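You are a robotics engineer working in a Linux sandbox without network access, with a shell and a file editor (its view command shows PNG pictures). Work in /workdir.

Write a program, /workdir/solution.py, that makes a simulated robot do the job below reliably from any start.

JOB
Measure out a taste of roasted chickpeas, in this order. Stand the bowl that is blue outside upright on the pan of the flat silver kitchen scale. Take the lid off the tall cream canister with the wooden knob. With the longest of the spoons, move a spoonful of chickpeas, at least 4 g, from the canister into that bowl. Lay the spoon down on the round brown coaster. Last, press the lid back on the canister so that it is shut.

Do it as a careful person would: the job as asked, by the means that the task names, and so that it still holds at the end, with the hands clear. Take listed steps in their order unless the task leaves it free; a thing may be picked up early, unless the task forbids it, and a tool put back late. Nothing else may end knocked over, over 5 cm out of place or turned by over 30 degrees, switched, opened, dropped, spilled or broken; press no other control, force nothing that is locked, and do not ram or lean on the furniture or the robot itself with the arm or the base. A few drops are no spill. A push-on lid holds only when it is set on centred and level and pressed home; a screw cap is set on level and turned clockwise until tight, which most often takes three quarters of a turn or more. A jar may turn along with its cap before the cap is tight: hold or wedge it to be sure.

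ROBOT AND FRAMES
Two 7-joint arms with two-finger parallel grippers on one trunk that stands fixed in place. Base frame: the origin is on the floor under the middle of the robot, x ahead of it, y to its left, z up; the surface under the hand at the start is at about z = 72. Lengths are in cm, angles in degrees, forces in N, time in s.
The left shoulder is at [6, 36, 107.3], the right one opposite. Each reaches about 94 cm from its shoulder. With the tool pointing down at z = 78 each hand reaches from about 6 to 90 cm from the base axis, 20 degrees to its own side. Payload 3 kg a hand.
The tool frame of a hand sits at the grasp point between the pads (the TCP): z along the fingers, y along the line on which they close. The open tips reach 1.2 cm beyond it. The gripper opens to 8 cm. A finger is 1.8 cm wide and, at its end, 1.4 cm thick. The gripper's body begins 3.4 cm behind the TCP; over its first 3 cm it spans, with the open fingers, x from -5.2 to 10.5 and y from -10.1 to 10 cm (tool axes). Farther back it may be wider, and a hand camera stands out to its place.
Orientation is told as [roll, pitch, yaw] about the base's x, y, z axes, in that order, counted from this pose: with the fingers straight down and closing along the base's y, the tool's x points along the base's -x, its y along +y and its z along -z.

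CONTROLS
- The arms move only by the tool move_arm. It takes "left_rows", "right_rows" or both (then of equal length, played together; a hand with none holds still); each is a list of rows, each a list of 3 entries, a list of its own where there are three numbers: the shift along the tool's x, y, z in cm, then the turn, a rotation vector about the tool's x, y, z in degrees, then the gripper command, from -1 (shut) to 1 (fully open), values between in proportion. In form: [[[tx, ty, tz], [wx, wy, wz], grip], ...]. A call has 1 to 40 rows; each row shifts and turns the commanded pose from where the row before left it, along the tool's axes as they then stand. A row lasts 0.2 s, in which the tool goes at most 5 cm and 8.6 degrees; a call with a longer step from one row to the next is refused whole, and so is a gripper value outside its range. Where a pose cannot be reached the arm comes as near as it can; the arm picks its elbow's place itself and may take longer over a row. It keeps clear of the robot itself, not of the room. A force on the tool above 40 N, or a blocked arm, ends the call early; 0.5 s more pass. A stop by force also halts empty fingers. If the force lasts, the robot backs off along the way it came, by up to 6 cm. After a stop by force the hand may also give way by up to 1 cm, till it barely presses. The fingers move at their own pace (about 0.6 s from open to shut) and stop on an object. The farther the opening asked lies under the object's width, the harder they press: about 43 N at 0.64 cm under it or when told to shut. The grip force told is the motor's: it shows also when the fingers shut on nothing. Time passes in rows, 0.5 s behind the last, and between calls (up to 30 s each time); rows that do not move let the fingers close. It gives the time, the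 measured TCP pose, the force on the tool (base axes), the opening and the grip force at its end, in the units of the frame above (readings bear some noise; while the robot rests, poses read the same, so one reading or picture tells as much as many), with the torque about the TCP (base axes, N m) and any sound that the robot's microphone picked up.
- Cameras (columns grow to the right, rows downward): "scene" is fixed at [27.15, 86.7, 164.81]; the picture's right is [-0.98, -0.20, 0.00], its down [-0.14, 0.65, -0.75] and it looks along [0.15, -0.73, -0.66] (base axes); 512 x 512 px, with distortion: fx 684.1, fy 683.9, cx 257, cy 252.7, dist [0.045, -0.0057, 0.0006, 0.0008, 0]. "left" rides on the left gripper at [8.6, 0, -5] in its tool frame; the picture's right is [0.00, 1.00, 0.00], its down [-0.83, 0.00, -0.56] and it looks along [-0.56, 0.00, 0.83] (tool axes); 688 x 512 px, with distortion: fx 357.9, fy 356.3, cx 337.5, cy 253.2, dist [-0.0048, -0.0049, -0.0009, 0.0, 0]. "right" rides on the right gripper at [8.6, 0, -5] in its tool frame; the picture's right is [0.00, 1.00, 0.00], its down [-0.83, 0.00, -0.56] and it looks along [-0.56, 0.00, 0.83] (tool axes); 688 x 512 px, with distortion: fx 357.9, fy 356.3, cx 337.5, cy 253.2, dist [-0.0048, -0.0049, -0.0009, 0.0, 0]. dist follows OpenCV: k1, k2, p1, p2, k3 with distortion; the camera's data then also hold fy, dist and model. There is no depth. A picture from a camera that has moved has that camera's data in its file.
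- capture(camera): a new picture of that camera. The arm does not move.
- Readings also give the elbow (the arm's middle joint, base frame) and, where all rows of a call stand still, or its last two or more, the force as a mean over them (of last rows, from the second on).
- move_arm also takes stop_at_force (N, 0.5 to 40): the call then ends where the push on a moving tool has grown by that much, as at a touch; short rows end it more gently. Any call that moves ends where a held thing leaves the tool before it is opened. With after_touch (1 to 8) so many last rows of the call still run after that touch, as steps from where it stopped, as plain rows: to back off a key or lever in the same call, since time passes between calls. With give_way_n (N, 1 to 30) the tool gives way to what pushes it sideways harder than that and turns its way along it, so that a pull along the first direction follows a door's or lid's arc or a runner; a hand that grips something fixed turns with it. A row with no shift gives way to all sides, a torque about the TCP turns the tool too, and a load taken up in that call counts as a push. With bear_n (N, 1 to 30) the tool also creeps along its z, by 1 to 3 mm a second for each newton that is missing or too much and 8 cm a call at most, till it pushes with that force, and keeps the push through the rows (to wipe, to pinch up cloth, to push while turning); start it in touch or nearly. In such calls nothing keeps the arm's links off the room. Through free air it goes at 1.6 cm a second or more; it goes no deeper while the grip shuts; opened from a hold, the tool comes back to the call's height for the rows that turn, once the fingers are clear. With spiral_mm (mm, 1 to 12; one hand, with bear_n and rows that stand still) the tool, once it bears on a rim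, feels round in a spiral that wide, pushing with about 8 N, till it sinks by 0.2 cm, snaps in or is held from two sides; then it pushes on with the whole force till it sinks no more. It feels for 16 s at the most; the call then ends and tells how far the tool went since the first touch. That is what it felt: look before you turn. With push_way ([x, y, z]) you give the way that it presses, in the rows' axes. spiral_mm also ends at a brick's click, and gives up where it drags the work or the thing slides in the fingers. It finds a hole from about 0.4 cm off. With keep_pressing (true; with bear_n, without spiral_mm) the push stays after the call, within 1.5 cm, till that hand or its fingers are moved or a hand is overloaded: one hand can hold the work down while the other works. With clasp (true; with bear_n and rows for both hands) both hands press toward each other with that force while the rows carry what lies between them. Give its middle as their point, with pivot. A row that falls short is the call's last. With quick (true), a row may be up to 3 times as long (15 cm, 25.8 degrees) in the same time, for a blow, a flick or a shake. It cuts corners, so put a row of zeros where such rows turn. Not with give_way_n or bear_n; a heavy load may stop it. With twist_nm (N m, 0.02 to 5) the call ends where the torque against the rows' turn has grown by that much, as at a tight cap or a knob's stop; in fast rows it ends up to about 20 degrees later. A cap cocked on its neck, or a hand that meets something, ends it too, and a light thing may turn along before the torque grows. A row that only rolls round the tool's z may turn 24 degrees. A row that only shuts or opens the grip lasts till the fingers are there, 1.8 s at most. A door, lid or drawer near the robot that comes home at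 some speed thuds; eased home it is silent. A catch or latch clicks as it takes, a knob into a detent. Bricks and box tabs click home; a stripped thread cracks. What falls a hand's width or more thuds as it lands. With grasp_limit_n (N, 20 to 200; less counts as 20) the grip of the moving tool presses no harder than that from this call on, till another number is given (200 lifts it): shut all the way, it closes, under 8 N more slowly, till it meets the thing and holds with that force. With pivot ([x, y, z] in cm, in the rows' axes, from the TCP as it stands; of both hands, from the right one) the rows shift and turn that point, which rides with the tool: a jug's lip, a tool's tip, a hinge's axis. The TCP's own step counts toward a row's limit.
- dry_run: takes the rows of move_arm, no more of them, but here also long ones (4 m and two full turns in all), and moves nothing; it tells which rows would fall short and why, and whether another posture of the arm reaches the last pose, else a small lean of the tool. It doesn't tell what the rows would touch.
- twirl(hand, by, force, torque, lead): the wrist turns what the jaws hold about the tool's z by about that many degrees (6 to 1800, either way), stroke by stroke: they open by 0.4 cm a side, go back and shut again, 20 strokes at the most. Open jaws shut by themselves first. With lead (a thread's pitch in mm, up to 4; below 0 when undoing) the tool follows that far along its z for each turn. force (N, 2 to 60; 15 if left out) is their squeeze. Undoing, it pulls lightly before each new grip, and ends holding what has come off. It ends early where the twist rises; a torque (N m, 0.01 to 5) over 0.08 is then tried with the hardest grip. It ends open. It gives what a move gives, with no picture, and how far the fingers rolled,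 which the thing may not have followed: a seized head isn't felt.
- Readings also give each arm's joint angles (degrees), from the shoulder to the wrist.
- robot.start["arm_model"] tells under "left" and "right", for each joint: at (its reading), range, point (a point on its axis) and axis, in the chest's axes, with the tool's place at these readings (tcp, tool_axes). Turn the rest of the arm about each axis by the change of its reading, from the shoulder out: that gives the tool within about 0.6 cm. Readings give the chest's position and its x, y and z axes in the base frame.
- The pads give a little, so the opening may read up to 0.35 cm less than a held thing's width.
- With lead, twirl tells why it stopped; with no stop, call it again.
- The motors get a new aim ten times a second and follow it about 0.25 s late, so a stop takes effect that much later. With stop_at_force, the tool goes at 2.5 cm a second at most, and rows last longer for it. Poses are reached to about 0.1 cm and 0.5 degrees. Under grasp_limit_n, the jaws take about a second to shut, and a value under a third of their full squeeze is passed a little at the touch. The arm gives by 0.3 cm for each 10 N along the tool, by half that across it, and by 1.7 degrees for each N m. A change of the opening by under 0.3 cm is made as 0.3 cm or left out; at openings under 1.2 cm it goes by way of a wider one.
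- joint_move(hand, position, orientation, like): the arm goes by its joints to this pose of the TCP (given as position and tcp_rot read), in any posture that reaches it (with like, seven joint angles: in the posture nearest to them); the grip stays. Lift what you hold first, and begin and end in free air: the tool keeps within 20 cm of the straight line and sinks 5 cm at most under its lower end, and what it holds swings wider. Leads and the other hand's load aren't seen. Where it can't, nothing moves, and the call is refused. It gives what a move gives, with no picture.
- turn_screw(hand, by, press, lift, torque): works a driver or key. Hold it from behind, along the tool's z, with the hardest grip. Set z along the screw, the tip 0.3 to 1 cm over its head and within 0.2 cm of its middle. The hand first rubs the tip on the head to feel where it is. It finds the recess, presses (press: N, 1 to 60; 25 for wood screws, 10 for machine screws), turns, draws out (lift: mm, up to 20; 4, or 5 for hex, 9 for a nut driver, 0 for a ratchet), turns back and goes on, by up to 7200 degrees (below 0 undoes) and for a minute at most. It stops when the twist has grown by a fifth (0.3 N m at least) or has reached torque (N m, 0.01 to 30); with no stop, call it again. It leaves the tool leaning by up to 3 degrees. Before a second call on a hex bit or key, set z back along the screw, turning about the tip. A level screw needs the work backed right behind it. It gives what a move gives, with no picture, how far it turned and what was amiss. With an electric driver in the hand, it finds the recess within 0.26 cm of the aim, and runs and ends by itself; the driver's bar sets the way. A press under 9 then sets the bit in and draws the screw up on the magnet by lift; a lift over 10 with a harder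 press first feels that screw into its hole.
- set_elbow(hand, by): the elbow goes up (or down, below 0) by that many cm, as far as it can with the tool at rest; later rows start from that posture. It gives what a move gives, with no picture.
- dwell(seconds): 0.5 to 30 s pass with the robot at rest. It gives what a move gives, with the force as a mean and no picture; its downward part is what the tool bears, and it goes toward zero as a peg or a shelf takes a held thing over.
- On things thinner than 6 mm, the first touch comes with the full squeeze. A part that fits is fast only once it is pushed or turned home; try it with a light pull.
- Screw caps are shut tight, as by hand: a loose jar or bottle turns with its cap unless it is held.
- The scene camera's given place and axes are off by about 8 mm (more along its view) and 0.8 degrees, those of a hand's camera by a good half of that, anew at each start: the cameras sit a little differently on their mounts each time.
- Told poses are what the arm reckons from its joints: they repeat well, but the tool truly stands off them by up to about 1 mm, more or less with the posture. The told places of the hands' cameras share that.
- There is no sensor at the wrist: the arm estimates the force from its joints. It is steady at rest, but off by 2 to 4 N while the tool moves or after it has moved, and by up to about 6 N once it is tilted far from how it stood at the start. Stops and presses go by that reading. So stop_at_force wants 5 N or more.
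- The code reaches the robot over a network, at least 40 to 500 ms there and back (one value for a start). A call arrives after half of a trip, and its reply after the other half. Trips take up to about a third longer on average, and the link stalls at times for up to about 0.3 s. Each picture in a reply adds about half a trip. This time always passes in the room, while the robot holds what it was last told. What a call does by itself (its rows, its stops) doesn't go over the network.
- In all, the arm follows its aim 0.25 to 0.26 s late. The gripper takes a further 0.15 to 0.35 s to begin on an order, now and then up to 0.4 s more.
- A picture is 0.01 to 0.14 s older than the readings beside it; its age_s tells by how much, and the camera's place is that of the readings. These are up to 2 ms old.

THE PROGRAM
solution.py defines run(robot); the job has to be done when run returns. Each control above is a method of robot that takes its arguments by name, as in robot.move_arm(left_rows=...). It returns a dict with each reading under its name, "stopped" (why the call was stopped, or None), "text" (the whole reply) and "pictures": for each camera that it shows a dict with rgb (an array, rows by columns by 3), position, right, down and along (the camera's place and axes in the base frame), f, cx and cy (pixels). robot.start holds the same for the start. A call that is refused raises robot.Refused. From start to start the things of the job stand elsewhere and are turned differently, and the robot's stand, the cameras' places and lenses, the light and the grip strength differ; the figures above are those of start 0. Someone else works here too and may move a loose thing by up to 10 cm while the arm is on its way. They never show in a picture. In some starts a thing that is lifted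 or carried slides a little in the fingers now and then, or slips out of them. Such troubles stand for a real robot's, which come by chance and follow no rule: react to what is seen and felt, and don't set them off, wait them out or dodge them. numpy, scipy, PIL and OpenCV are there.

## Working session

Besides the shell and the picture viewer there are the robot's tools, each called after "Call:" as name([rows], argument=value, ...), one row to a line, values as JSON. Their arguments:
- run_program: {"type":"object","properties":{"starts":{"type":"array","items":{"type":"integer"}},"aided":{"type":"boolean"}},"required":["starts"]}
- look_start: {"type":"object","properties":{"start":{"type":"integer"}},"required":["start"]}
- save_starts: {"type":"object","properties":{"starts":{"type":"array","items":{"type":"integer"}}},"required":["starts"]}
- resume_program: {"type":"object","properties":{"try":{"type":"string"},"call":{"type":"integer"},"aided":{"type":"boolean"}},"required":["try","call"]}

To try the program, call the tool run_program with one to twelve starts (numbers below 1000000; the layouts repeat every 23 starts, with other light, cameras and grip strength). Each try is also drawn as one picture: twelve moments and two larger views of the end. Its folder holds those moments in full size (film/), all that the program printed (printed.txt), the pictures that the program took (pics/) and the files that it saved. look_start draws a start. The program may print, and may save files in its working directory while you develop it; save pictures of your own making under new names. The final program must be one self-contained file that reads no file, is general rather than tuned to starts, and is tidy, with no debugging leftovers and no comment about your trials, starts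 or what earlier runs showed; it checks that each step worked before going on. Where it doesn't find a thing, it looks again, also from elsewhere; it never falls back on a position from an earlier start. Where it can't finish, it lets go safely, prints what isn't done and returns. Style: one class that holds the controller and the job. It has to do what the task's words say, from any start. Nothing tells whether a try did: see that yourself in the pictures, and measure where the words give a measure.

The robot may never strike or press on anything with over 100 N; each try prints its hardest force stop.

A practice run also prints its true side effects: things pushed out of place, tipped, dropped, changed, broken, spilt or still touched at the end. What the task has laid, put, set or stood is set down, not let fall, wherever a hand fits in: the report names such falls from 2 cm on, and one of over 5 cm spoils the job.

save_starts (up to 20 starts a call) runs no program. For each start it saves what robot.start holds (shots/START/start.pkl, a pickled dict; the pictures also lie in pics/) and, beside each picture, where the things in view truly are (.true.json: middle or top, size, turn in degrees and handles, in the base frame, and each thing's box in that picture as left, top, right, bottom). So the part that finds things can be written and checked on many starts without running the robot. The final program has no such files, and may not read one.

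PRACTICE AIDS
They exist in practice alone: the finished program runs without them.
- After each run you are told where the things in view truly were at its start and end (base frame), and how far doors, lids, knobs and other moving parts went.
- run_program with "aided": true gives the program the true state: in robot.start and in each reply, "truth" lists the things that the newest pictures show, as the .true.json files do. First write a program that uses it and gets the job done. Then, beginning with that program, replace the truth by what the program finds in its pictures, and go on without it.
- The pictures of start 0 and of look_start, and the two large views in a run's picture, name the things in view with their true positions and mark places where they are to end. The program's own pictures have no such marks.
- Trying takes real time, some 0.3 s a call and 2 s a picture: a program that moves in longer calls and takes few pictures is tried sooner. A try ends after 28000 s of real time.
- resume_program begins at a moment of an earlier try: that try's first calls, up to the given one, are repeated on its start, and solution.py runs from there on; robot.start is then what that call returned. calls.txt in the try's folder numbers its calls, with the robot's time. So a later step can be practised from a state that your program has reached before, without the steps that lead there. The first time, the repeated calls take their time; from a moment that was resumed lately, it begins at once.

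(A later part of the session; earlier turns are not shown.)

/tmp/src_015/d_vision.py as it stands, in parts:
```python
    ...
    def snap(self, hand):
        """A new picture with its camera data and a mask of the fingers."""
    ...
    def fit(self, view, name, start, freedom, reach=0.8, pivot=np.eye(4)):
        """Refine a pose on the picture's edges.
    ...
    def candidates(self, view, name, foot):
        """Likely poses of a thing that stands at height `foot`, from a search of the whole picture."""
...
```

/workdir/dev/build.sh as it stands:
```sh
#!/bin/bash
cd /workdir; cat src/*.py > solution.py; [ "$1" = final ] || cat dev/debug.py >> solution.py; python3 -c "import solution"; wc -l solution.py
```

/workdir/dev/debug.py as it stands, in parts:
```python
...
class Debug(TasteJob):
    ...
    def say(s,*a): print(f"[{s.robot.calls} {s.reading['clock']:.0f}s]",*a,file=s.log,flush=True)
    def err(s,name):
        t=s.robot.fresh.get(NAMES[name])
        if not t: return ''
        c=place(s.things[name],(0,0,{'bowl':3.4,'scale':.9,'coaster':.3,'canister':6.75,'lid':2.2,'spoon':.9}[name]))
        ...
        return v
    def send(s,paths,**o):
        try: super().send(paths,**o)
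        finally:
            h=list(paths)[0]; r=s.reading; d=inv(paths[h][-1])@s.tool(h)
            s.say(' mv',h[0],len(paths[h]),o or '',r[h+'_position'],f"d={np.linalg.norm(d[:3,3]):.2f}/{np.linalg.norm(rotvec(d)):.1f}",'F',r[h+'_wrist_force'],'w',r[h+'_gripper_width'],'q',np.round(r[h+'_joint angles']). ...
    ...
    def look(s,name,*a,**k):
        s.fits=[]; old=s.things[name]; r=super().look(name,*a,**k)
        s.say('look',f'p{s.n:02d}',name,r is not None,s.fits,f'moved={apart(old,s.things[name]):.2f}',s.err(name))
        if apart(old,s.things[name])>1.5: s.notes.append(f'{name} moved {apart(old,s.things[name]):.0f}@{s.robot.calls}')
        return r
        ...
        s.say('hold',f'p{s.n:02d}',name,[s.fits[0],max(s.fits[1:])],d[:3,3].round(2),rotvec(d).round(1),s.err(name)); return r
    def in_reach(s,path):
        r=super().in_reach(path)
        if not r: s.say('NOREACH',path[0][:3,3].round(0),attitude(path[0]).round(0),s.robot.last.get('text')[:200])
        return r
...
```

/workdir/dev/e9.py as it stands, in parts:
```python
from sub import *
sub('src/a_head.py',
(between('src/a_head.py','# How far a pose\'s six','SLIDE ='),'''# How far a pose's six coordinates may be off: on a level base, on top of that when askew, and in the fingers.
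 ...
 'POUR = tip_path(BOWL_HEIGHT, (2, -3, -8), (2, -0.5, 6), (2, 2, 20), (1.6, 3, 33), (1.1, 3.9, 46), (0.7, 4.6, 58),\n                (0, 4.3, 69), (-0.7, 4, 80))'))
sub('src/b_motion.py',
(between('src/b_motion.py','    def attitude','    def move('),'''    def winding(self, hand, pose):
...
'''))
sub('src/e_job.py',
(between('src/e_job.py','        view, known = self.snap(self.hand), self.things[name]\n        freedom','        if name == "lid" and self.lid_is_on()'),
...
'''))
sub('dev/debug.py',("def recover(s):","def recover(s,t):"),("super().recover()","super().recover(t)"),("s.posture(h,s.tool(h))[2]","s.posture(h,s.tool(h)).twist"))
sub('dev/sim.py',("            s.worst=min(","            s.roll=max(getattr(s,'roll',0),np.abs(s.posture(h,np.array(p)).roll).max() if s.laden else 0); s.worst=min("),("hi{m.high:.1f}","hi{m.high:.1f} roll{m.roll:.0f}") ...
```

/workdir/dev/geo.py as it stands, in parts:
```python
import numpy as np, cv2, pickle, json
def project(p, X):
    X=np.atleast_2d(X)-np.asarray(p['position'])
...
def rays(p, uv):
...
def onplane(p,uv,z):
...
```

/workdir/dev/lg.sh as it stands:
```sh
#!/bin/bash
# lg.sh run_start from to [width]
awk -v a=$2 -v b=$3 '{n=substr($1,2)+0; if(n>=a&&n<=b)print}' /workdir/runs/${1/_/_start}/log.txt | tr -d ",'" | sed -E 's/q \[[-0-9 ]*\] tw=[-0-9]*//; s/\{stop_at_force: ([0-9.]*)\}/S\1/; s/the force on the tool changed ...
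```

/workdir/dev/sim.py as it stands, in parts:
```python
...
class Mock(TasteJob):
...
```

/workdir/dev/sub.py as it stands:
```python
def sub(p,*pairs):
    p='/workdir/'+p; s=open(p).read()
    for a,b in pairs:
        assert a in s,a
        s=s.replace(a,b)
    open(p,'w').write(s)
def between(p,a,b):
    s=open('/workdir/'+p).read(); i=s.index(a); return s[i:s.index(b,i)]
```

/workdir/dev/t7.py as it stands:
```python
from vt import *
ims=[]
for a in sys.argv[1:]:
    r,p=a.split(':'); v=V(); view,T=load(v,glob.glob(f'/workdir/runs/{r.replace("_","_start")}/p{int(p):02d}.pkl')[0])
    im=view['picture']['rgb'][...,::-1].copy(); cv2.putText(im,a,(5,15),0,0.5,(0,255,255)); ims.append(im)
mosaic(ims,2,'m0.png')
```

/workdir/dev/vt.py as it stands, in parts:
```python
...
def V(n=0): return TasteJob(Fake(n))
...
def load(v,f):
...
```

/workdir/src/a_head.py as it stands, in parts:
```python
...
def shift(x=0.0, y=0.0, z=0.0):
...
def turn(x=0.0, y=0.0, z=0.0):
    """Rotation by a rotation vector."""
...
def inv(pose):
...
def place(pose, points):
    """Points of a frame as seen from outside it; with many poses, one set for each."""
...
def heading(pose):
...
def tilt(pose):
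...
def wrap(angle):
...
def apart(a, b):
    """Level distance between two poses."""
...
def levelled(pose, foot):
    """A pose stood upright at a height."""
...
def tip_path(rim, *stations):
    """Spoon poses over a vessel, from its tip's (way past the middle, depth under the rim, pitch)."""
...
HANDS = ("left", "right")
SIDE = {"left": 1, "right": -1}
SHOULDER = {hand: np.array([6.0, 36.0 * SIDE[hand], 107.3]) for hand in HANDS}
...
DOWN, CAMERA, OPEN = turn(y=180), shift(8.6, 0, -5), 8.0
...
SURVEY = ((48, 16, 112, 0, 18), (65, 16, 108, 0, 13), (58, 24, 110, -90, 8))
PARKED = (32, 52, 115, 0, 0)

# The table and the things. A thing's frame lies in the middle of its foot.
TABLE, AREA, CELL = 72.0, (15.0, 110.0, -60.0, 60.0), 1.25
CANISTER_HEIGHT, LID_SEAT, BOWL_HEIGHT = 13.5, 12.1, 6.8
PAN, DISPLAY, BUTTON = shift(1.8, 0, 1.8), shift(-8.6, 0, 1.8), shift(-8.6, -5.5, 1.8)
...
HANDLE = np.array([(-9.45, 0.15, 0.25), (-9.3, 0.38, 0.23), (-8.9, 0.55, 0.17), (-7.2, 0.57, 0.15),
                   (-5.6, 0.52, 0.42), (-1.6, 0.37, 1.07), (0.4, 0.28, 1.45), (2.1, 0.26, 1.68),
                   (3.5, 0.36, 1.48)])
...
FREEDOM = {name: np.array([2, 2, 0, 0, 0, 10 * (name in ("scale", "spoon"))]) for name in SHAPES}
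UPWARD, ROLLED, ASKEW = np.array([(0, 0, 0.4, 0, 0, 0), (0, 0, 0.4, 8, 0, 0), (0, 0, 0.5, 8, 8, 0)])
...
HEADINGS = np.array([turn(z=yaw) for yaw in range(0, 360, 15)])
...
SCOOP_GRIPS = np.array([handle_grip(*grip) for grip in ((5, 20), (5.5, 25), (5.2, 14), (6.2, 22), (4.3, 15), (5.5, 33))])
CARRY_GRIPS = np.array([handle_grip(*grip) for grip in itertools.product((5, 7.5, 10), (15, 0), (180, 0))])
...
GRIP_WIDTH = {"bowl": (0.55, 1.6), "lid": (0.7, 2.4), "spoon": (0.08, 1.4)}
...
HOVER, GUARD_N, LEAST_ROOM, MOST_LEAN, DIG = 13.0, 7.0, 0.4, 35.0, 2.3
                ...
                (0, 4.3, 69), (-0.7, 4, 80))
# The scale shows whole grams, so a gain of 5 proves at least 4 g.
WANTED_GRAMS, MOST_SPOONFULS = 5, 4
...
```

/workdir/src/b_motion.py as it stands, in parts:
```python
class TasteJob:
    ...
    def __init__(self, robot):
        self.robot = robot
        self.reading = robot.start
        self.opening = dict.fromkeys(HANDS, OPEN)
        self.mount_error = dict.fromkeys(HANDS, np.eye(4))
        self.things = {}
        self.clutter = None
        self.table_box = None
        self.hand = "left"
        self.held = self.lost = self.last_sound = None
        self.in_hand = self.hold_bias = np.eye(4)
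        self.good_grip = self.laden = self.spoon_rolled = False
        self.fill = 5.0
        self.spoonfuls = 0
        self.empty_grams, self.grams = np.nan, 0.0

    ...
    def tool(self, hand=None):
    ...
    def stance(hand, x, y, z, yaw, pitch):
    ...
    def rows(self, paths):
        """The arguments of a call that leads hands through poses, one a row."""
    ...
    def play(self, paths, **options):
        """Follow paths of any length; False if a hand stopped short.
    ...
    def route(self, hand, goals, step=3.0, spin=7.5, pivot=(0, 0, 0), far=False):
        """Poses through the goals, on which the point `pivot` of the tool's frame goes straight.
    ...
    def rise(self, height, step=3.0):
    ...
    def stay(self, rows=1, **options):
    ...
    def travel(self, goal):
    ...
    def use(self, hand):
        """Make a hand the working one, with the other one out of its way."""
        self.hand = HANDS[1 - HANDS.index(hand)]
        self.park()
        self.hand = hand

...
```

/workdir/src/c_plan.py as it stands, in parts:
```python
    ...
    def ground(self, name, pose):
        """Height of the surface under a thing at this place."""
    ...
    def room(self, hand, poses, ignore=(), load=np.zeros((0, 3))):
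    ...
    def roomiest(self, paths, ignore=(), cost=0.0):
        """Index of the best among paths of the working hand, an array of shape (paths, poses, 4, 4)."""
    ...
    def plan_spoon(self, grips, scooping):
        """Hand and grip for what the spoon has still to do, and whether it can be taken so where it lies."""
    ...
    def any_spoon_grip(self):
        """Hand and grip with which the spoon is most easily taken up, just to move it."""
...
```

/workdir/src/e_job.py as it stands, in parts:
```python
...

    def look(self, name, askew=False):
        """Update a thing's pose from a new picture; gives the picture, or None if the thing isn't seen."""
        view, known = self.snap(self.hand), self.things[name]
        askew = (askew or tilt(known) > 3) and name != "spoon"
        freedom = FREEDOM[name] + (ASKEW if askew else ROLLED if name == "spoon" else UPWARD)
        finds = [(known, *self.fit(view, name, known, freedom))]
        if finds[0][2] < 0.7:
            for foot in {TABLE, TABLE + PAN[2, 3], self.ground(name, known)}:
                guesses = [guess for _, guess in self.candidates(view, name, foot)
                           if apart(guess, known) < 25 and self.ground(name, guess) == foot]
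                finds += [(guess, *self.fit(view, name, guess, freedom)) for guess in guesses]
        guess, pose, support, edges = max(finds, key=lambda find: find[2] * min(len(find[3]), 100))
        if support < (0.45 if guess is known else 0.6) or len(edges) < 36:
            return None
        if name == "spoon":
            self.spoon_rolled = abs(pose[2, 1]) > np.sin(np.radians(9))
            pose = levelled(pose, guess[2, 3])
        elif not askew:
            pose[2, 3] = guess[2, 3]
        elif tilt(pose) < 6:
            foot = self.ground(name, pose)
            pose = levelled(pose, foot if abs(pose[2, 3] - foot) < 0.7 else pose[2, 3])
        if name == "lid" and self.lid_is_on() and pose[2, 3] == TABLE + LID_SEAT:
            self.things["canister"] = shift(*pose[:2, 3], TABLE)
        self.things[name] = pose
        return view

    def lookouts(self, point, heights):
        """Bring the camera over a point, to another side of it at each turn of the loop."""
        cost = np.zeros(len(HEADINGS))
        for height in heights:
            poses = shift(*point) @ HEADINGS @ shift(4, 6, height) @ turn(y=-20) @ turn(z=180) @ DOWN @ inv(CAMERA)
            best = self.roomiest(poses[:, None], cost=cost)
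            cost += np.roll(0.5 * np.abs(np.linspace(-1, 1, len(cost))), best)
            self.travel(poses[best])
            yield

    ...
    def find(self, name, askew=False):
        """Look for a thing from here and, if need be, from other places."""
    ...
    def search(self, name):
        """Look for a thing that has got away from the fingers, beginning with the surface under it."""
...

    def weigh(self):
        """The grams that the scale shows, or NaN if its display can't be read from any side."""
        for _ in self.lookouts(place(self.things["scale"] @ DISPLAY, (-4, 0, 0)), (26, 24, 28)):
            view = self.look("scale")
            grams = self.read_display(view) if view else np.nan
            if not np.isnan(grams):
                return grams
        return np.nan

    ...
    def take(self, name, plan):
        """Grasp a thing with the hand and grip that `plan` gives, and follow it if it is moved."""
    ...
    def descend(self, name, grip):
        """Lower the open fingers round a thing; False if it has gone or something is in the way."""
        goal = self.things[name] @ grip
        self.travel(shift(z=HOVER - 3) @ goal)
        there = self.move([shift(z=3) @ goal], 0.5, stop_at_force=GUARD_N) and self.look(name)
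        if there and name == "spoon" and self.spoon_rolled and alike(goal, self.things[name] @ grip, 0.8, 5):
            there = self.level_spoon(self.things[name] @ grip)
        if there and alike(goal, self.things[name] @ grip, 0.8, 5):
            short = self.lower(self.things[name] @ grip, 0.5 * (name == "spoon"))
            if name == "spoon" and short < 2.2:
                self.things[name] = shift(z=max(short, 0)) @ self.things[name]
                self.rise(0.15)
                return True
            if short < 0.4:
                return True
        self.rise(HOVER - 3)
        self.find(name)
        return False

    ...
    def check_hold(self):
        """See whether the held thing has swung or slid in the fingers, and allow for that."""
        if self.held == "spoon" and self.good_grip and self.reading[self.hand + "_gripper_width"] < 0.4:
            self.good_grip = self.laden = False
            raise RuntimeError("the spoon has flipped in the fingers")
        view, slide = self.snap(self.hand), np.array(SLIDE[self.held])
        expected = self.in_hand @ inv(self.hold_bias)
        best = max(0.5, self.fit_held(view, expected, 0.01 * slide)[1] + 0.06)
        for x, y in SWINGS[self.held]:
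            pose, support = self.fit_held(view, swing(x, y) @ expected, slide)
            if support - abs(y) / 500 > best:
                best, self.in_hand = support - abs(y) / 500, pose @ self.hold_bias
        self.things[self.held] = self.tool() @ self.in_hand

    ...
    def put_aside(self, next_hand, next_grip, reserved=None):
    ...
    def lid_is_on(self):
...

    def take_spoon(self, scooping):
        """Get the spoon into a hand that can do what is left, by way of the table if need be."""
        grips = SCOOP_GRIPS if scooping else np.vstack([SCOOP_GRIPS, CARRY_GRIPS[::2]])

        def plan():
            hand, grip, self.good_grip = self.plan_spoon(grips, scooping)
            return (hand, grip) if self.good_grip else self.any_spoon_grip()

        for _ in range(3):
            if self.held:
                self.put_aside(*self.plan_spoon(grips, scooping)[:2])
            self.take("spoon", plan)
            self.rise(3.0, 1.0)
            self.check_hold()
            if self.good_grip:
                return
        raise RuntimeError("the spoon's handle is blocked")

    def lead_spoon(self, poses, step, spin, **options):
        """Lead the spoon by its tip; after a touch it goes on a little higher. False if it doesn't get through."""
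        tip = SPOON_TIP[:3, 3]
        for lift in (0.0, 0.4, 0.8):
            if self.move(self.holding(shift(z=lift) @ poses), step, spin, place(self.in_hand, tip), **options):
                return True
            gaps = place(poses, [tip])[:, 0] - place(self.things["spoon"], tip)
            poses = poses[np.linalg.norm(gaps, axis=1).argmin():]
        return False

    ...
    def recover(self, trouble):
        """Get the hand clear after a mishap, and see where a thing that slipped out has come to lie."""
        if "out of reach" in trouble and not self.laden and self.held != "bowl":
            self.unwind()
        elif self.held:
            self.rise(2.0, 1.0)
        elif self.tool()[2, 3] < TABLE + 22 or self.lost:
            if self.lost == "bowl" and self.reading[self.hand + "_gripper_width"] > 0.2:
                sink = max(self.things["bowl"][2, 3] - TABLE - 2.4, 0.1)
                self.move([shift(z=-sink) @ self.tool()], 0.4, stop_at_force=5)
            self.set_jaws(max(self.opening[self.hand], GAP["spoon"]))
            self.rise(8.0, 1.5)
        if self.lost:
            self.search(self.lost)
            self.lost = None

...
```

View /workdir/dev/m0.png

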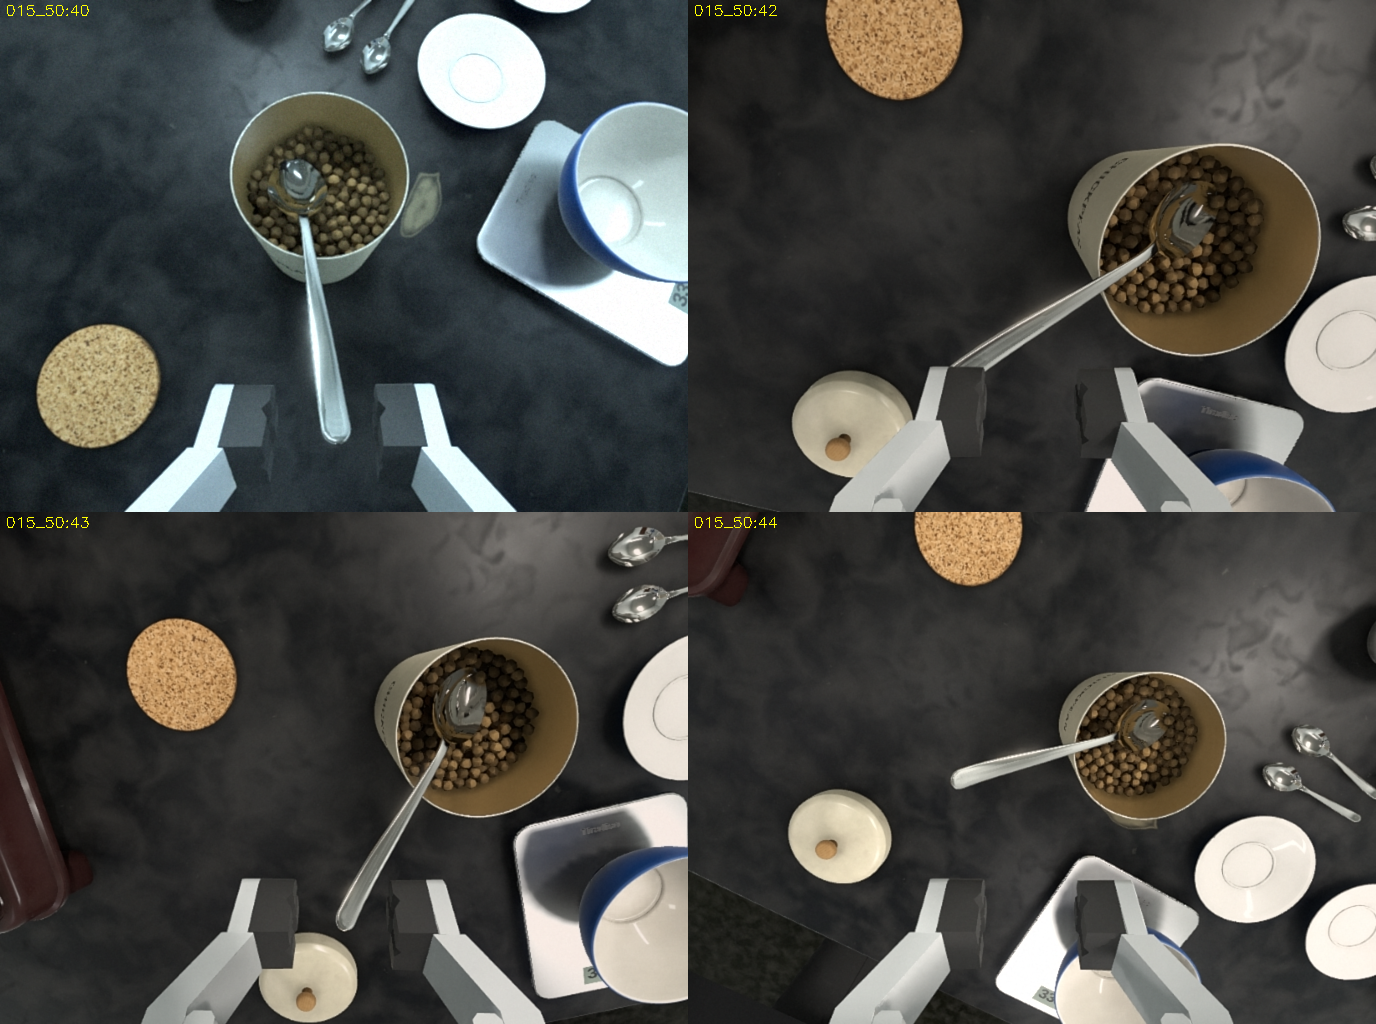

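```bash
cd /workdir/dev && cat > t33.py <<'E'
from vt import *
for p in (40,41,42,43,44,45,46,47):
    v=V(); view,T=load(v,f'/workdir/runs/015_start50/p{p}.pkl'); t=T['spoon']; t0=time.time()
    base=tip_path(CANISTER_HEIGHT,(3,4.0,32))[0]
    G=[v.things['canister']@turn(z=a)@shift(y=y)@base for a in range(0,360,10) for y in (-1.5,1.5)]
    R=[]
    for g in G:
        pose,s,e=v.fit(view,'spoon',g,np.array([1,1,.4,4,3,6]),1.5); R.append((s*min(len(e),100),s,len(e),pose))
    R.sort(key=lambda r:-r[0])
    print(p,f'{time.time()-t0:.1f}s',t['tilt'],[(round(s,2),n,(place(q,(0,0,.9))-t['centre']).round(1).tolist(),round(wrap(heading(q)-t['yaw'])),round(tilt(q))) for _,s,n,q in R[:3]])
E
python3 t33.py
```

```text
40 1.4s 32 [(0.93, 174, [-0.0, -0.0, 0.4], -1, 33), (0.57, 90, [-0.7, 0.0, 0.8], 7, 31), (0.53, 95, [0.3, 0.4, 0.6], -8, 33)]
41 0.7s 33 [(0.68, 86, [3.4, 2.2, 0.4], -40, 18), (0.51, 69, [4.8, 0.5, -0.0], -36, 15), (0.38, 59, [-2.0, 1.0, 0.4], -50, 25)]
42 1.6s 33 [(0.86, 148, [-0.2, 0.1, 0.2], 0, 30), (0.74, 123, [-0.0, 0.5, 1.0], -3, 31), (0.48, 85, [-0.6, -0.3, 0.2], 5, 32)]
43 1.4s 34 [(0.83, 137, [0.0, -0.1, 0.1], 0, 32), (0.54, 102, [0.7, 0.4, 0.6], -9, 35), (0.5, 72, [-0.7, 0.1, 0.7], 7, 30)]
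44 1.3s 34 [(0.84, 130, [0.1, -0.0, 0.2], -2, 34), (0.47, 77, [-0.8, -0.2, 0.4], 5, 32), (0.39, 64, [0.1, 0.5, 0.9], -8, 32)]
45 0.6s 34 [(0.53, 72, [4.7, 0.4, -0.1], -37, 13), (0.5, 33, [-0.3, 0.2, 0.8], -2, 31), (0.42, 28, [-0.6, 0.6, 1.0], 0, 32)]
46 1.5s 34 [(0.84, 146, [-0.2, 0.1, 0.3], 0, 30), (0.5, 88, [-0.5, -0.4, 0.3], 6, 33), (0.47, 85, [0.4, 0.5, 0.7], -7, 33)]
47 1.5s 34 [(0.82, 136, [0.0, 0.0, 0.2], -1, 34), (0.57, 104, [0.7, 0.3, 0.5], -8, 36), (0.56, 106, [0.5, 0.4, 0.6], -7, 34)]
```

```bash
cd /workdir && cat > /tmp/ed3.py <<'E'
import os,sys; os.chdir('/workdir'); sys.path.insert(0,'dev')
from sub import *
sub('src/e_job.py',
(between('src/e_job.py','    def look(self','        if name == "lid" and self.lid_is_on() and pose'),'''    def guesses(self, view, name):
        """Poses in which a thing may be that isn't where it was."""
        known = self.things[name]
        guesses = [guess for foot in {TABLE, TABLE + PAN[2, 3], self.ground(name, known)}
                   for _, guess in self.candidates(view, name, foot) if self.ground(name, guess) == foot]
        if name == "spoon" and self.spoon_fell:
            guesses += [self.things[vessel] @ turn(z=yaw) @ shift(y=aside) @ leaning
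                        for vessel, leaning in LEANING.items() for yaw in range(0, 360, 6) for aside in (-1.8, 0, 1.8)]
        return [guess for guess in guesses if apart(guess, known) < 25]

    def look(self, name, askew=False):
        """Update a thing's pose from a new picture; gives the picture, or None if the thing isn't seen."""
        view, known = self.snap(self.hand), self.things[name]

        def refine(guess):
            slanted = tilt(guess) > 3 or askew and name != "spoon"
            freedom = FREEDOM[name] + (ASKEW if slanted else ROLLED if name == "spoon" else UPWARD)
            return (*self.fit(view, name, guess, freedom), guess, slanted)

        finds = [refine(known)]
        if finds[0][1] < 0.7:
            finds += map(refine, self.guesses(view, name))
        pose, support, edges, guess, slanted = max(finds, key=lambda find: find[1] * min(len(find[2]), 100))
        if support < (0.45 if guess is known else 0.6) or len(edges) < 36:
            return None
        if name == "spoon":
            self.spoon_rolled = not slanted and abs(pose[2, 1]) > np.sin(np.radians(9))
        if not slanted:
            pose = levelled(pose, guess[2, 3])
        elif tilt(pose) < 6:
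            foot = self.ground(name, pose)
            pose = levelled(pose, foot if abs(pose[2, 3] - foot) < 0.7 else pose[2, 3])
'''),
('''            poses = shift(*point) @ HEADINGS @ shift(4, 6, height) @ turn(y=-20) @ turn(z=180) @ DOWN @ inv(CAMERA)
''','''            poses = shift(*point) @ HEADINGS @ shift(4, 6, height) @ LOOK_DOWN
'''),
('''    def weigh(self):''','''    def spoon_is_upturned(self):
        """Whether the spoon lies hollow down, which only a look from its side tells."""
        spoon = self.things["spoon"]
        poses = spoon @ HEADINGS[::12, None] @ shift(0, 17, 27) @ HEADINGS[:13] @ LOOK_DOWN
        poses = poses.reshape(-1, 1, 4, 4)
        self.travel(poses[self.roomiest(poses), 0])
        view = self.snap(self.hand)
        upright, upturned = (self.fit(view, "spoon", pose, FREEDOM["spoon"] + ROLLED, 1.5)[1]
                             for pose in (spoon, spoon @ UPTURN))
        return upturned > upright

    def weigh(self):'''),
('0.5 * (name == "spoon"))','1.0 if name == "spoon" else 0.0)'),
('''            self.good_grip = self.laden = False
            raise RuntimeError("the spoon has flipped''','''            self.good_grip, self.laden, self.spoon_fell = False, False, True
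            raise RuntimeError("the spoon has flipped'''),
(between('src/e_job.py','    def take_spoon','    def lead_spoon'),'''    def turn_spoon_over(self):
        """Hold an upturned spoon on its side and pass it to the other hand, which takes it from its proper top."""
        self.travel(MEETING @ turn(x=-90 * SIDE[self.hand]) @ DOWN)
        self.check_hold()
        spoon, grip, free = self.things["spoon"] @ UPTURN, inv(self.in_hand), OTHER[self.hand]
        x = grip[0, 3] + (4 if grip[0, 3] < -3 else -4)
        goal = spoon @ shift(x, 0, np.interp(x, *HANDLE.T[::2]) + 0.2) @ turn(z=180 * (grip[0, 0] > 0)) @ DOWN
        self.opening[free] = OPEN / 2
        self.play({free: self.route(free, [goal @ shift(z=-6)], far=True)})
        if self.play({free: self.route(free, [goal], 0.5)}, stop_at_force=GUARD_N):
            self.opening[free] = 0.0
            self.play({free: [goal] * 3})
            if 0.4 < self.reading[free + "_gripper_width"] < GRIP_WIDTH["spoon"][1]:
                self.in_hand, self.hold_bias = inv(goal) @ spoon, np.eye(4)
                self.hand, free = free, self.hand
        self.opening[free] = OPEN / 2
        self.play({free: [self.tool(free)] * 3})
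        self.play({free: self.route(free, [self.tool(free) @ shift(z=-10), self.stance(free, *PARKED)], far=True)})

    def take_spoon(self, scooping):
        """Get the spoon, hollow up if it is to scoop, into a hand that can do what is left.

        If need be, it is first laid down elsewhere.
        """
        grips = SCOOP_GRIPS if scooping else np.vstack([SCOOP_GRIPS, CARRY_GRIPS[::2]])

        def plan():
            hand, grip, free = self.plan_spoon(grips, scooping)
            self.good_grip = free and not (leaning or upturned)
            return (hand, grip) if self.good_grip else self.any_spoon_grip()

        for _ in range(5):
            if self.held:
                self.put_aside(*self.plan_spoon(grips, scooping)[:2])
            leaning = tilt(self.things["spoon"]) > 3
            upturned = scooping and self.spoon_fell and not leaning and self.spoon_is_upturned()
            self.take("spoon", plan)
            self.rise(3.0, 1.0)
            self.check_hold()
            if self.good_grip:
                return
            if upturned:
                self.turn_spoon_over()
        raise RuntimeError("the spoon can't be taken as it is needed")

'''),
('''        if self.lost:
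            self.search(self.lost)''','''        if self.lost:
            self.spoon_fell |= self.lost == "spoon"
            self.search(self.lost)'''))
sub('src/b_motion.py',('self.spoon_rolled = False','self.spoon_rolled = self.spoon_fell = False'),('HANDS[1 - HANDS.index(hand)]','OTHER[hand]'))
sub('src/a_head.py',
('SIDE = {"left": 1, "right": -1}','SIDE, OTHER = {"left": 1, "right": -1}, {"left": "right", "right": "left"}'),
('PARKED = (32, 52, 115, 0, 0)\n','''PARKED = (32, 52, 115, 0, 0)
# Where the hands meet, and the tool's pose as seen from a camera that looks steeply down.
MEETING, LOOK_DOWN = shift(58, 0, 104), turn(y=-20) @ turn(z=180) @ DOWN @ inv(CAMERA)
'''),
('# The scale shows whole grams','''# How a spoon may lie that has fallen: hollow down, or leaning in a vessel.
UPTURN = shift(2.1) @ turn(y=-2.8) @ turn(x=180) @ shift(-2.1, 0, -1.76)
LEANING = {"canister": tip_path(CANISTER_HEIGHT, (3, 4, 32))[0], "bowl": tip_path(BOWL_HEIGHT, (3.5, 5, 30))[0]}
# The scale shows whole grams'''))
E
python3 /tmp/ed3.py && dev/build.sh && cd dev && cat > t33.py <<'E'
from vt import *
for p in (40,41,42,43,44,46,47):
    v=V(); view,T=load(v,f'/workdir/runs/015_start50/p{p}.pkl'); t=T['spoon']; t0=time.time(); v.spoon_fell=True
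    r=v.look('spoon',True); q=v.things['spoon']
    print(p,f'{time.time()-t0:.1f}s',t['tilt'],r is not None,(place(q,(0,0,.9))-t['centre']).round(1).tolist(),round(wrap(heading(q)-t['yaw'])),round(tilt(q)),round(np.degrees(q[2,1])))
E
python3 t33.py
```

```text
1381 solution.py
40 5.6s 32 True [-0.0, -0.1, 0.4] -1 33 5
41 2.9s 33 False [1.8, -1.9, -12.3] -4 0 0
42 5.7s 33 True [-0.1, -0.1, -0.2] -2 32 7
43 5.6s 34 True [-0.3, 0.6, 0.9] 1 29 4
44 5.2s 34 True [0.1, -0.0, 0.2] -2 35 5
46 5.8s 34 True [-0.1, -0.1, -0.2] -1 33 6
47 5.4s 34 True [-0.2, 0.4, 0.7] 0 32 5
```

```bash
cd /workdir && cat > /tmp/ed4.py <<'E'
import os,sys; os.chdir('/workdir'); sys.path.insert(0,'dev')
from sub import *
sub('src/e_job.py',('slanted = tilt(guess) > 3 or askew and name != "spoon"','slanted = tilt(guess) > 3 if name == "spoon" else askew or tilt(known) > 3'))
sub('dev/debug.py',("    def in_reach(s,path):","""    def spoon_is_upturned(s):
        s.fits=[]; r=super().spoon_is_upturned(); s.say('UPTURNED',f'p{s.n:02d}',r,s.fits,s.err('spoon')); s.notes.append(f'upturned {r}'); return r
    def in_reach(s,path):"""),("r is not None,s.fits,","r is not None,s.fits if len(s.fits)<6 else s.fits[:1]+sorted(s.fits[1:])[-3:],"),
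("    def send(s,paths,**o):\n","""    drop_at=None
    def send(s,paths,**o):
        if s.held=='spoon' and s.drop_at is not None:
            h=s.hand; k=s.drop_at; s.drop_at-=len(paths[h])
            if s.drop_at<0:
                s.drop_at=None; rows=s.rows({h:paths[h][:k+1]})[h+'_rows']+[[[0,0,0],[0,0,0],0]]*3
                s.reading=s.robot.move_arm(**{h+'_rows':rows}); s.say('DROP',place(inv(s.things['canister'])@s.tool()@s.in_hand,(9.45,0,1.4)).round(1)); return s.stay(4)
"""))
E
python3 /tmp/ed4.py && python3 dev/resume.py 017_72 36 "j.fill=4.8; j.empty_grams=343; j.spoon_fell=True
j.find('spoon')
for step in (j.serve,): j.attempt(step)"
```

```text
1389 solution.py
```

Call:
resume_program(try="017_start72", call=120, aided=true)

```text
start 72: the program ran to its end; ended at 494 s after 110 calls; force stops 0; side effects: dessert spoon is still touched; picture: runs/018_start72/film.png
truly, at the start (base frame, cm): rinsing bowl middle [41.6, 25.0, 75.4], turned -88.0 degrees; kitchen scale pan top [50.8, -16.0, 73.8], turned -90.0 degrees; chickpea canister middle [69.9, 0.7, 78.7], turned -59.0 degrees; spoon middle [48.3, 6.2, 72.9], turned -64.0 degrees; coaster middle [90.6, 12.2, 72.3], turned -1.0 degrees; kitchen scale middle [49.0, -16.0, 72.9], turned -90.0 degrees; mug middle [71.4, 43.2, 84.4], turned -114.0 degrees; kitchen scale tare button middle [40.4, -21.5, 73.9], slid to -0.0 (shut 0.0, open 0.2); lid middle [69.9, 0.7, 86.3], turned -59.0 degrees; mug middle [78.3, 42.5, 84.4], turned -128.0 degrees; saucer middle [67.5, -25.5, 72.9], turned -90.0 degrees; paper napkin middle [72.5, 54.9, 81.2], its own corners [[65.7, 61.6, 83.7], [65.4, 48.0, 83.4], [80.4, 48.1, 80.8], [80.4, 61.7, 80.8]], 100% lying open; paper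 napkin middle [72.5, 54.9, 81.0], its own corners [[65.7, 61.7, 83.5], [65.4, 48.1, 83.2], [80.4, 48.2, 80.7], [80.4, 61.8, 80.7]], 98% lying open; paper napkin middle [72.5, 54.9, 80.9], its own corners [[65.6, 61.6, 83.3], [65.4, 48.1, 83.1], [80.4, 48.1, 80.6], [80.4, 61.7, 80.6]], 100% lying open; paper napkin middle [72.5, 54.9, 80.8], its own corners [[65.6, 61.7, 83.2], [65.4, 48.1, 82.9], [80.4, 48.2, 80.5], [80.4, 61.8, 80.5]], 97% lying open; tea cup middle [87.3, 43.1, 83.6], turned -97.0 degrees
truly, at the end (base frame, cm): rinsing bowl middle [50.9, -15.8, 77.2], turned 166.0 degrees; kitchen scale pan top [50.8, -16.0, 73.8], turned -90.0 degrees; chickpea canister middle [70.3, 0.7, 78.7], turned -59.0 degrees; spoon middle [35.2, -9.9, 90.8], turned 30.0 degrees; coaster middle [90.6, 12.2, 72.3], turned -1.0 degrees; kitchen scale tare button middle [40.4, -21.5, 73.9], slid to -0.0 (shut 0.0, open 0.2); kitchen scale middle [49.0, -16.0, 72.9], turned -90.0 degrees; saucer middle [67.5, -25.5, 72.9], turned -90.0 degrees
truly, parts that move: kitchen scale tare button slides from 0 (shut) to 2 (open) mm: -0 at the start, -0 to -0 on the way, -0 at the end
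['spoon moved 4@1', 'upturned True', 'upturned True', 'upturned False', 352.0]
```

```bash
cd /workdir && dev/lg.sh 018_72 0 82 140 | grep -vE " mv [lr] [0-9]+ (S[0-9.]+ )?\[[-0-9. ]*\] d=0.[0-4].*w 2.[56].( row.*)? ?$" | cut -c1-135
```

```text
[1 236s] look p01 spoon True [0.17/16 0.56/28 0.63/22 0.73/111] moved=4.44 err=[-0.13 -0.03 -0.1] tilt=0/177 yaw=-5
[1 236s] STEP serve
[4 243s] UPTURNED p02 True [0.65/76 0.74/85] err=[-0.13 -0.03 -0.1] tilt=0/177 yaw=-5
[6 248s] look p03 spoon True [0.66/124 0.45/73 0.59/102 0.62/120] moved=0.36 err=[-0.48 -0.08 -0.1] tilt=0/177 yaw=-4
[9 256s] look p04 spoon True [0.86/215] moved=0.24 err=[-0.51 -0.32 -0.1] tilt=0/177 yaw=-2
[10 259s] mv l 3 [75.64 18.88 76.56] d=0.02/0.0 F [0.2 -0.9 2.5] w 0.0 
[11 262s] mv l 13 S6 [75.5 18.64 74.0] d=0.51/0.3 F [1.6 1.1 2.5] w 0.0 row 13 (left hand): FORCE
[12 264s] mv l 3 S6 [75.47 18.65 74.0] d=0.51/0.5 F [0.6 -1.2 2.3] w 0.0 row 3 (left hand): FORCE
[13 266s] mv l 5 [75.32 18.69 76.44] d=0.14/0.3 F [1.0 -1.0 0.6] w 0.0 
[15 268s] look p05 spoon True [0.91/230] moved=0.05 err=[-0.56 -0.34 -0.1] tilt=0/177 yaw=-3
[16 272s] mv l 17 S6 [75.64 18.66 73.41] d=0.92/0.1 F [2.2 -0.2 0.5] w 2.61 row 16 (left hand): FORCE
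[18 275s] mv l 3 [75.57 18.68 73.56] d=0.04/0.0 F [1.3 -0.4 0.5] w 1.01 
[19 275s] grasp p06 spoon True [0.98/176 0.87/161] err=[-0.36 -0.44 -0.1] tilt=0/178 yaw=-1 in_hand [ 3.95 -0.04 2.66] bias [0.04 0.11 
[20 277s] mv l 4 [75.58 18.63 76.54] d=0.05/0.1 F [0.6 -0.6 -0.2] w 1.01 
[21 277s] hold p07 spoon [0.82/153 0.98/185] [-0.14 -0.01 0.02] [-0. -2. 0.7] err=[-0.28 -0.35 -0.34] tilt=2/177 yaw=-1
[22 284s] mv l 27 [57.98 0.09 104.07] d=0.12/0.4 F [5.1 -0.2 2.9] w 0.97 
[23 284s] hold p08 spoon [0.46/86 0.85/160] [0.36 0.06 0.25] [ 0.2 -18.2 1. ] err=[-0.04 -1.77 -0.01] tilt=90/85 yaw=17
[24 290s] mv r 18 [58.75 -8.43 104.15] d=0.10/0.3 F [-1.0 2.1 -3.1] w 4.02 
[25 293s] mv r 12 S7.0 [55.54 -3.39 103.88] d=0.13/0.4 F [0.0 2.6 -2.7] w 4.02 
[26 295s] mv r 3 [55.61 -3.33 103.99] d=0.08/0.2 F [-0.7 3.4 -4.0] w 0.0 
[27 297s] mv r 3 [55.61 -3.33 103.99] d=0.00/0.0 F [-0.7 3.3 -3.8] w 4.02 
[28 302s] mv r 21 [31.65 -51.93 114.86] d=0.38/0.5 F [-0.9 0.6 0.4] w 4.02 
[29 308s] mv l 25 [44.35 7.66 76.48] d=0.19/0.4 F [-1.4 -1.3 -2.8] w 0.97 
[30 308s] hold p09 spoon [0.81/154 0.91/173] [ 0.1 0.05 -0.04] [-0. 8.9 0.5] err=[0.13 1.09 -0.6] tilt=9/162 yaw=-1
[31 312s] mv l 13 S6 [44.29 7.73 73.53] d=0.15/0.3 F [-1.6 -1.1 0.0] w 0.97 
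[34 317s] look p10 spoon True [0.55/103 0.43/74 0.48/96 0.60/109] moved=1.03 err=[0.01 -0.39 -0.1] tilt=0/177 yaw=-0
[37 322s] UPTURNED p11 True [0.43/71 0.80/133] err=[0.01 -0.39 -0.1] tilt=0/177 yaw=-0
[39 325s] look p12 spoon True [0.69/125 0.11/18 0.43/81 0.60/110] moved=0.49 err=[-0.17 0.07 -0.1] tilt=0/177 yaw=1
[42 332s] look p13 spoon True [0.79/193] moved=0.34 err=[-0.03 0.38 -0.1] tilt=0/177 yaw=2
[43 334s] mv l 3 [44.29 7.49 76.55] d=0.05/0.1 F [-0.4 -0.1 0.1] w 0.0 
[44 338s] mv l 14 S6 [44.47 7.84 73.98] d=0.49/0.4 F [-1.1 -1.3 1.7] w 0.0 row 14 (left hand): FORCE
[45 340s] mv l 3 S6 [44.49 7.84 73.98] d=0.49/0.3 F [-1.0 0.2 0.0] w 0.0 row 3 (left hand): FORCE
[46 342s] mv l 6 [44.37 7.91 76.49] d=0.10/0.2 F [-1.6 0.3 -2.7] w 0.0 
[48 343s] look p14 spoon True [0.73/191] moved=0.06 err=[-0.0 0.44 -0.1] tilt=0/177 yaw=3
[49 348s] mv l 17 S6 [44.46 7.91 73.44] d=0.95/0.4 F [-1.4 0.5 0.5] w 2.61 row 15 (left hand): FORCE
[51 351s] mv l 3 [44.47 7.91 73.55] d=0.02/0.5 F [-1.6 0.8 -0.5] w 1.01 
[52 351s] grasp p15 spoon True [0.99/178 0.81/149] err=[-0.1 0.44 -0.1] tilt=0/177 yaw=2 in_hand [4.06 0.31 2.7 ] bias [0. 0.06 0.66] [
[53 353s] mv l 4 [44.49 7.96 76.53] d=0.06/0.4 F [0.6 -0.6 -3.3] w 1.01 
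[54 353s] hold p16 spoon [0.83/154 0.97/189] [0.07 0.05 0.15] [-0. -9.3 -1. ] err=[0.15 0.65 -0.86] tilt=9/177 yaw=0
[55 360s] mv l 25 [57.96 0.06 104.03] d=0.08/0.1 F [4.4 0.8 1.4] w 0.97 
[56 360s] hold p17 spoon [0.70/135 0.78/148] [-0.23 -0.08 -0.03] [-0. 4. 0.5] err=[-0.41 -0.67 -0.13] tilt=90/86 yaw=1
[57 365s] mv r 18 [56.55 -8.45 103.74] d=0.06/0.4 F [-1.1 3.8 -2.8] w 4.02 
[58 368s] mv r 12 S7.0 [54.7 -2.74 103.82] d=0.08/0.3 F [-0.9 3.5 -1.2] w 4.02 
[59 370s] mv r 3 [54.85 -2.75 103.86] d=0.13/0.4 F [-0.4 2.6 1.8] w 0.62 
[60 372s] mv l 3 [57.97 0.03 104.02] d=0.05/0.0 F [4.7 0.8 4.0] w 4.02 
[61 377s] mv l 21 [32.07 52.05 115.09] d=0.12/0.3 F [-0.1 -0.6 -0.5] w 4.02 
[62 383s] mv r 26 [46.35 12.98 76.5] d=0.06/0.5 F [-0.4 1.3 0.8] w 0.62 
[63 383s] hold p18 spoon [0.24/31 0.95/126] [-0.47 -0.13 0.03] [-0. -3.8 -0.5] err=[0.08 0.02 0.57] tilt=4/5 yaw=-0
[64 388s] mv r 14 S6 [46.56 12.6 74.16] d=0.64/0.2 F [0.1 0.4 2.6] w 0.62 row 14 (right hand): FORCE
[65 389s] mv r 3 S6 [46.54 12.53 74.14] d=0.61/0.2 F [0.1 0.1 1.9] w 0.62 row 3 (right hand): FORCE
[68 394s] look p19 spoon True [0.92/171] moved=0.18 err=[-0.08 0.02 0.0] tilt=0/2 yaw=0
[71 397s] UPTURNED p20 False [0.85/143 0.37/64] err=[-0.08 0.02 0.0] tilt=0/2 yaw=0
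[74 407s] look p21 spoon True [0.96/192] moved=0.22 err=[-0.11 -0.19 0.0] tilt=0/2 yaw=0
[77 413s] look p22 spoon True [0.95/255] moved=0.01 err=[-0.11 -0.18 0.0] tilt=0/2 yaw=0
[78 417s] mv l 17 S6 [44.28 16.04 73.45] d=0.92/0.3 F [1.7 -0.1 2.3] w 2.61 row 15 (left hand): FORCE
[80 420s] mv l 3 [44.29 16.06 73.56] d=0.01/0.0 F [1.9 -0.2 0.0] w 0.97 
[81 420s] grasp p23 spoon True [0.91/166 0.90/162] err=[-0.01 -0.08 0.0] tilt=0/2 yaw=-1 in_hand [3.67 0.05 3.01] bias [0.06 0.01 0.2 ]
[82 422s] mv l 4 [44.34 16.06 76.58] d=0.05/0.1 F [1.1 0.3 0.1] w 0.97 
```

```bash
cd /workdir && cat > /tmp/ed5.py <<'E'
import os,sys; os.chdir('/workdir'); sys.path.insert(0,'dev')
from sub import *
sub('src/e_job.py',('''        self.check_hold()
        spoon, grip, free = self.things["spoon"] @ UPTURN, inv(self.in_hand), OTHER[self.hand]
''','''        self.in_hand, self.hold_bias = self.in_hand @ UPTURN, np.eye(4)
        self.check_hold()
        spoon, grip, free = self.things["spoon"], inv(self.in_hand), OTHER[self.hand]
        self.in_hand = self.in_hand @ inv(UPTURN)
'''),('''                self.in_hand, self.hold_bias = inv(goal) @ spoon, np.eye(4)
                self.hand, free = free, self.hand
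''','''                self.hand, free, self.in_hand = free, self.hand, inv(goal) @ spoon
'''),('''            self.check_hold()
            if self.good_grip:
                return
            if upturned:
                self.turn_spoon_over()
''','''            if upturned:
                self.turn_spoon_over()
            self.check_hold()
            if self.good_grip:
                return
'''))
E
python3 /tmp/ed5.py; cd dev; python3 t7.py 018_72:2 018_72:17; python3 -c "
import cv2; i=cv2.imread('m0.png'); cv2.imwrite('m0.png',cv2.resize(i,None,fx=.75,fy=.75,interpolation=cv2.INTER_AREA))"
```

```text
(no output)
```

View /workdir/dev/m0.png

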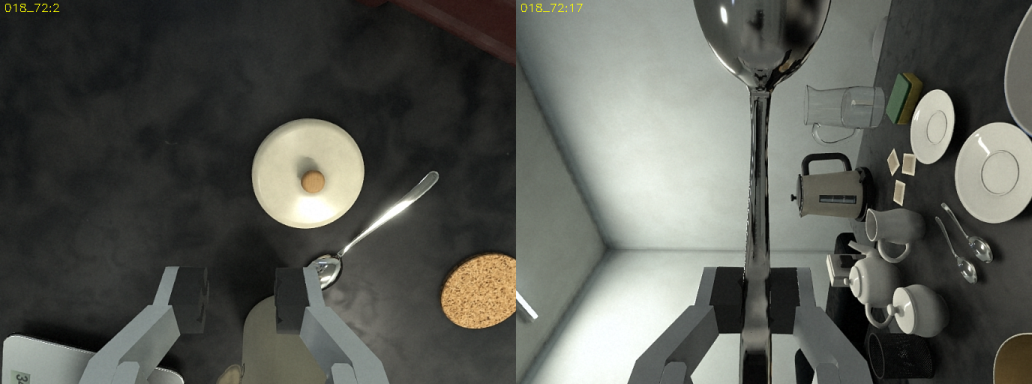

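```bash
cd /workdir && cat > /tmp/ed6.py <<'E'
import os,sys; os.chdir('/workdir'); sys.path.insert(0,'dev')
from sub import *
sub('src/e_job.py',('''        poses = spoon @ HEADINGS[::12, None] @ shift(0, 17, 27) @ HEADINGS[:13] @ LOOK_DOWN
        poses = poses.reshape(-1, 1, 4, 4)
        self.travel(poses[self.roomiest(poses), 0])
''','''        poses = np.array([spoon @ turn(z=side) @ shift(0, 17, 27) @ turn(z=yaw) @ LOOK_DOWN
                          for side in (0, 180) for yaw in (-20, 0, 15, 165, 180, 200)])
        self.travel(poses[self.roomiest(poses[:, None])])
'''))
E
python3 /tmp/ed6.py; cd dev; cat > t34.py <<'E'
from sim import *
rng=np.random.default_rng(0); bad=0; n=0
for k in range(23):
    m=Mock(k)
    for _ in range(30):
        sp=shift(rng.uniform(35,88),rng.uniform(-22,22),72)@turn(z=rng.uniform(0,360))
        P=np.array([sp @ turn(z=side) @ shift(0, 17, 27) @ turn(z=yaw) @ LOOK_DOWN for side in (0, 180) for yaw in (-20, 0, 15, 165, 180, 200)])
        for h in HANDS: n+=1; bad+=m.room(h,P).max()<0
print(bad,n)
E
python3 t34.py; cd ..; for s in 70 73 76; do grep -B1 "STEP serve" runs/017_start$s/log.txt | head -1; done
python3 dev/resume.py 017_70 21 "j.fill=5.1; j.empty_grams=333; rng=np.random.default_rng(1)
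for k in range(6):
    if not j.attempt(lambda: j.take_spoon(True)): break
    j.drop_at=int(rng.integers(10,40))
    try: j.scoop(); print('no drop'); break
    except RuntimeError as e:
        if not j.attempt(lambda: j.recover(str(e))): break
        t=j.robot.truth['spoon']; print(k,t['centre'],t['tilt'])
j.attempt(j.serve)"
```

```text
3 1380
[67 107s] fill p21 5.1
[67 102s] fill p21 4.6
[69 92s] fill p21 4.4
1390 solution.py
```

Call:
resume_program(try="017_start70", call=67, aided=true)

```text
start 70: the program ran to its end; ended at 877 s after 405 calls; force stops 0; side effects: dessert spoon is still touched; picture: runs/019_start70/film.png
truly, at the start (base frame, cm): rinsing bowl middle [38.5, 17.4, 75.4], turned 91.0 degrees; kitchen scale pan top [50.8, -21.0, 73.8], turned -90.0 degrees; chickpea canister middle [66.4, -3.8, 78.7], turned -56.0 degrees; spoon middle [44.7, 4.8, 72.9], turned -4.0 degrees; coaster middle [77.6, 17.9, 72.3], turned 10.0 degrees; lid middle [66.4, -3.8, 86.3], turned -56.0 degrees; kitchen scale middle [49.0, -21.0, 72.9], turned -90.0 degrees; kitchen scale tare button middle [40.4, -26.5, 73.9], slid to -0.0 (shut 0.0, open 0.2); mug middle [71.4, 38.2, 84.4], turned -114.0 degrees; mug middle [78.3, 37.5, 84.4], turned -128.0 degrees; saucer middle [67.5, -30.5, 72.9], turned -90.0 degrees; paper napkin middle [72.5, 49.9, 81.2], its own corners [[65.7, 56.6, 83.7], [65.4, 43.0, 83.4], [80.4, 43.1, 80.8], [80.4, 56.7, 80.8]], 100% lying open; paper napkin middle [72.5, 49.9, 81.0], its own corners [[65.7, 56.7, 83.5], [65.4, 43.1, 83.2], [80.4, 43.2, 80.7], [80.4, 56.8, 80.7]], 98% lying open; paper napkin middle [72.5, 49.9, 80.9], its own corners [[65.6, 56.6, 83.3], [65.4, 43.1, 83.1], [80.4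, 43.1, 80.6], [80.4, 56.7, 80.6]], 100% lying open; paper napkin middle [72.5, 49.9, 80.8], its own corners [[65.6, 56.7, 83.2], [65.4, 43.1, 82.9], [80.4, 43.2, 80.5], [80.4, 56.8, 80.5]], 97% lying open; teaspoon middle [78.0, -31.0, 72.7], turned 93.0 degrees
truly, at the end (base frame, cm): rinsing bowl middle [50.8, -20.8, 77.2], turned -14.0 degrees; kitchen scale pan top [50.8, -21.0, 73.8], turned -90.0 degrees; chickpea canister middle [65.7, -3.6, 78.7], turned -61.0 degrees; spoon middle [36.3, -14.9, 91.0], turned 16.0 degrees; coaster middle [77.6, 17.9, 72.3], turned 10.0 degrees; kitchen scale tare button middle [40.4, -26.5, 73.9], slid to -0.0 (shut 0.0, open 0.2); kitchen scale middle [49.0, -21.0, 72.9], turned -90.0 degrees; saucer middle [67.5, -30.5, 72.9], turned -90.0 degrees; lid middle [53.3, 18.0, 74.2], turned -56.0 degrees
truly, parts that move: kitchen scale tare button slides from 0 (shut) to 2 (open) mm: -0 at the start, -0 to -0 on the way, -0 at the end
0 [63.3, -6.7, 85.0] 26
Trouble: the spoon could not be grasped.
Trouble: the spoon could not be grasped.
Trouble: the spoon could not be grasped.
Trouble: the spoon could not be grasped.
Trouble: the spoon could not be grasped.
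Trouble: the spoon could not be grasped.
Trouble: the spoon could not be grasped.
Trouble: the spoon could not be grasped.
Trouble: the spoon could not be grasped.
Trouble: the spoon could not be grasped.
['spoon moved 3@21', 'spoon moved 3@112', 'spoon moved 2@152', 'spoon moved 3@230', 'upturned False', 341.0]
```

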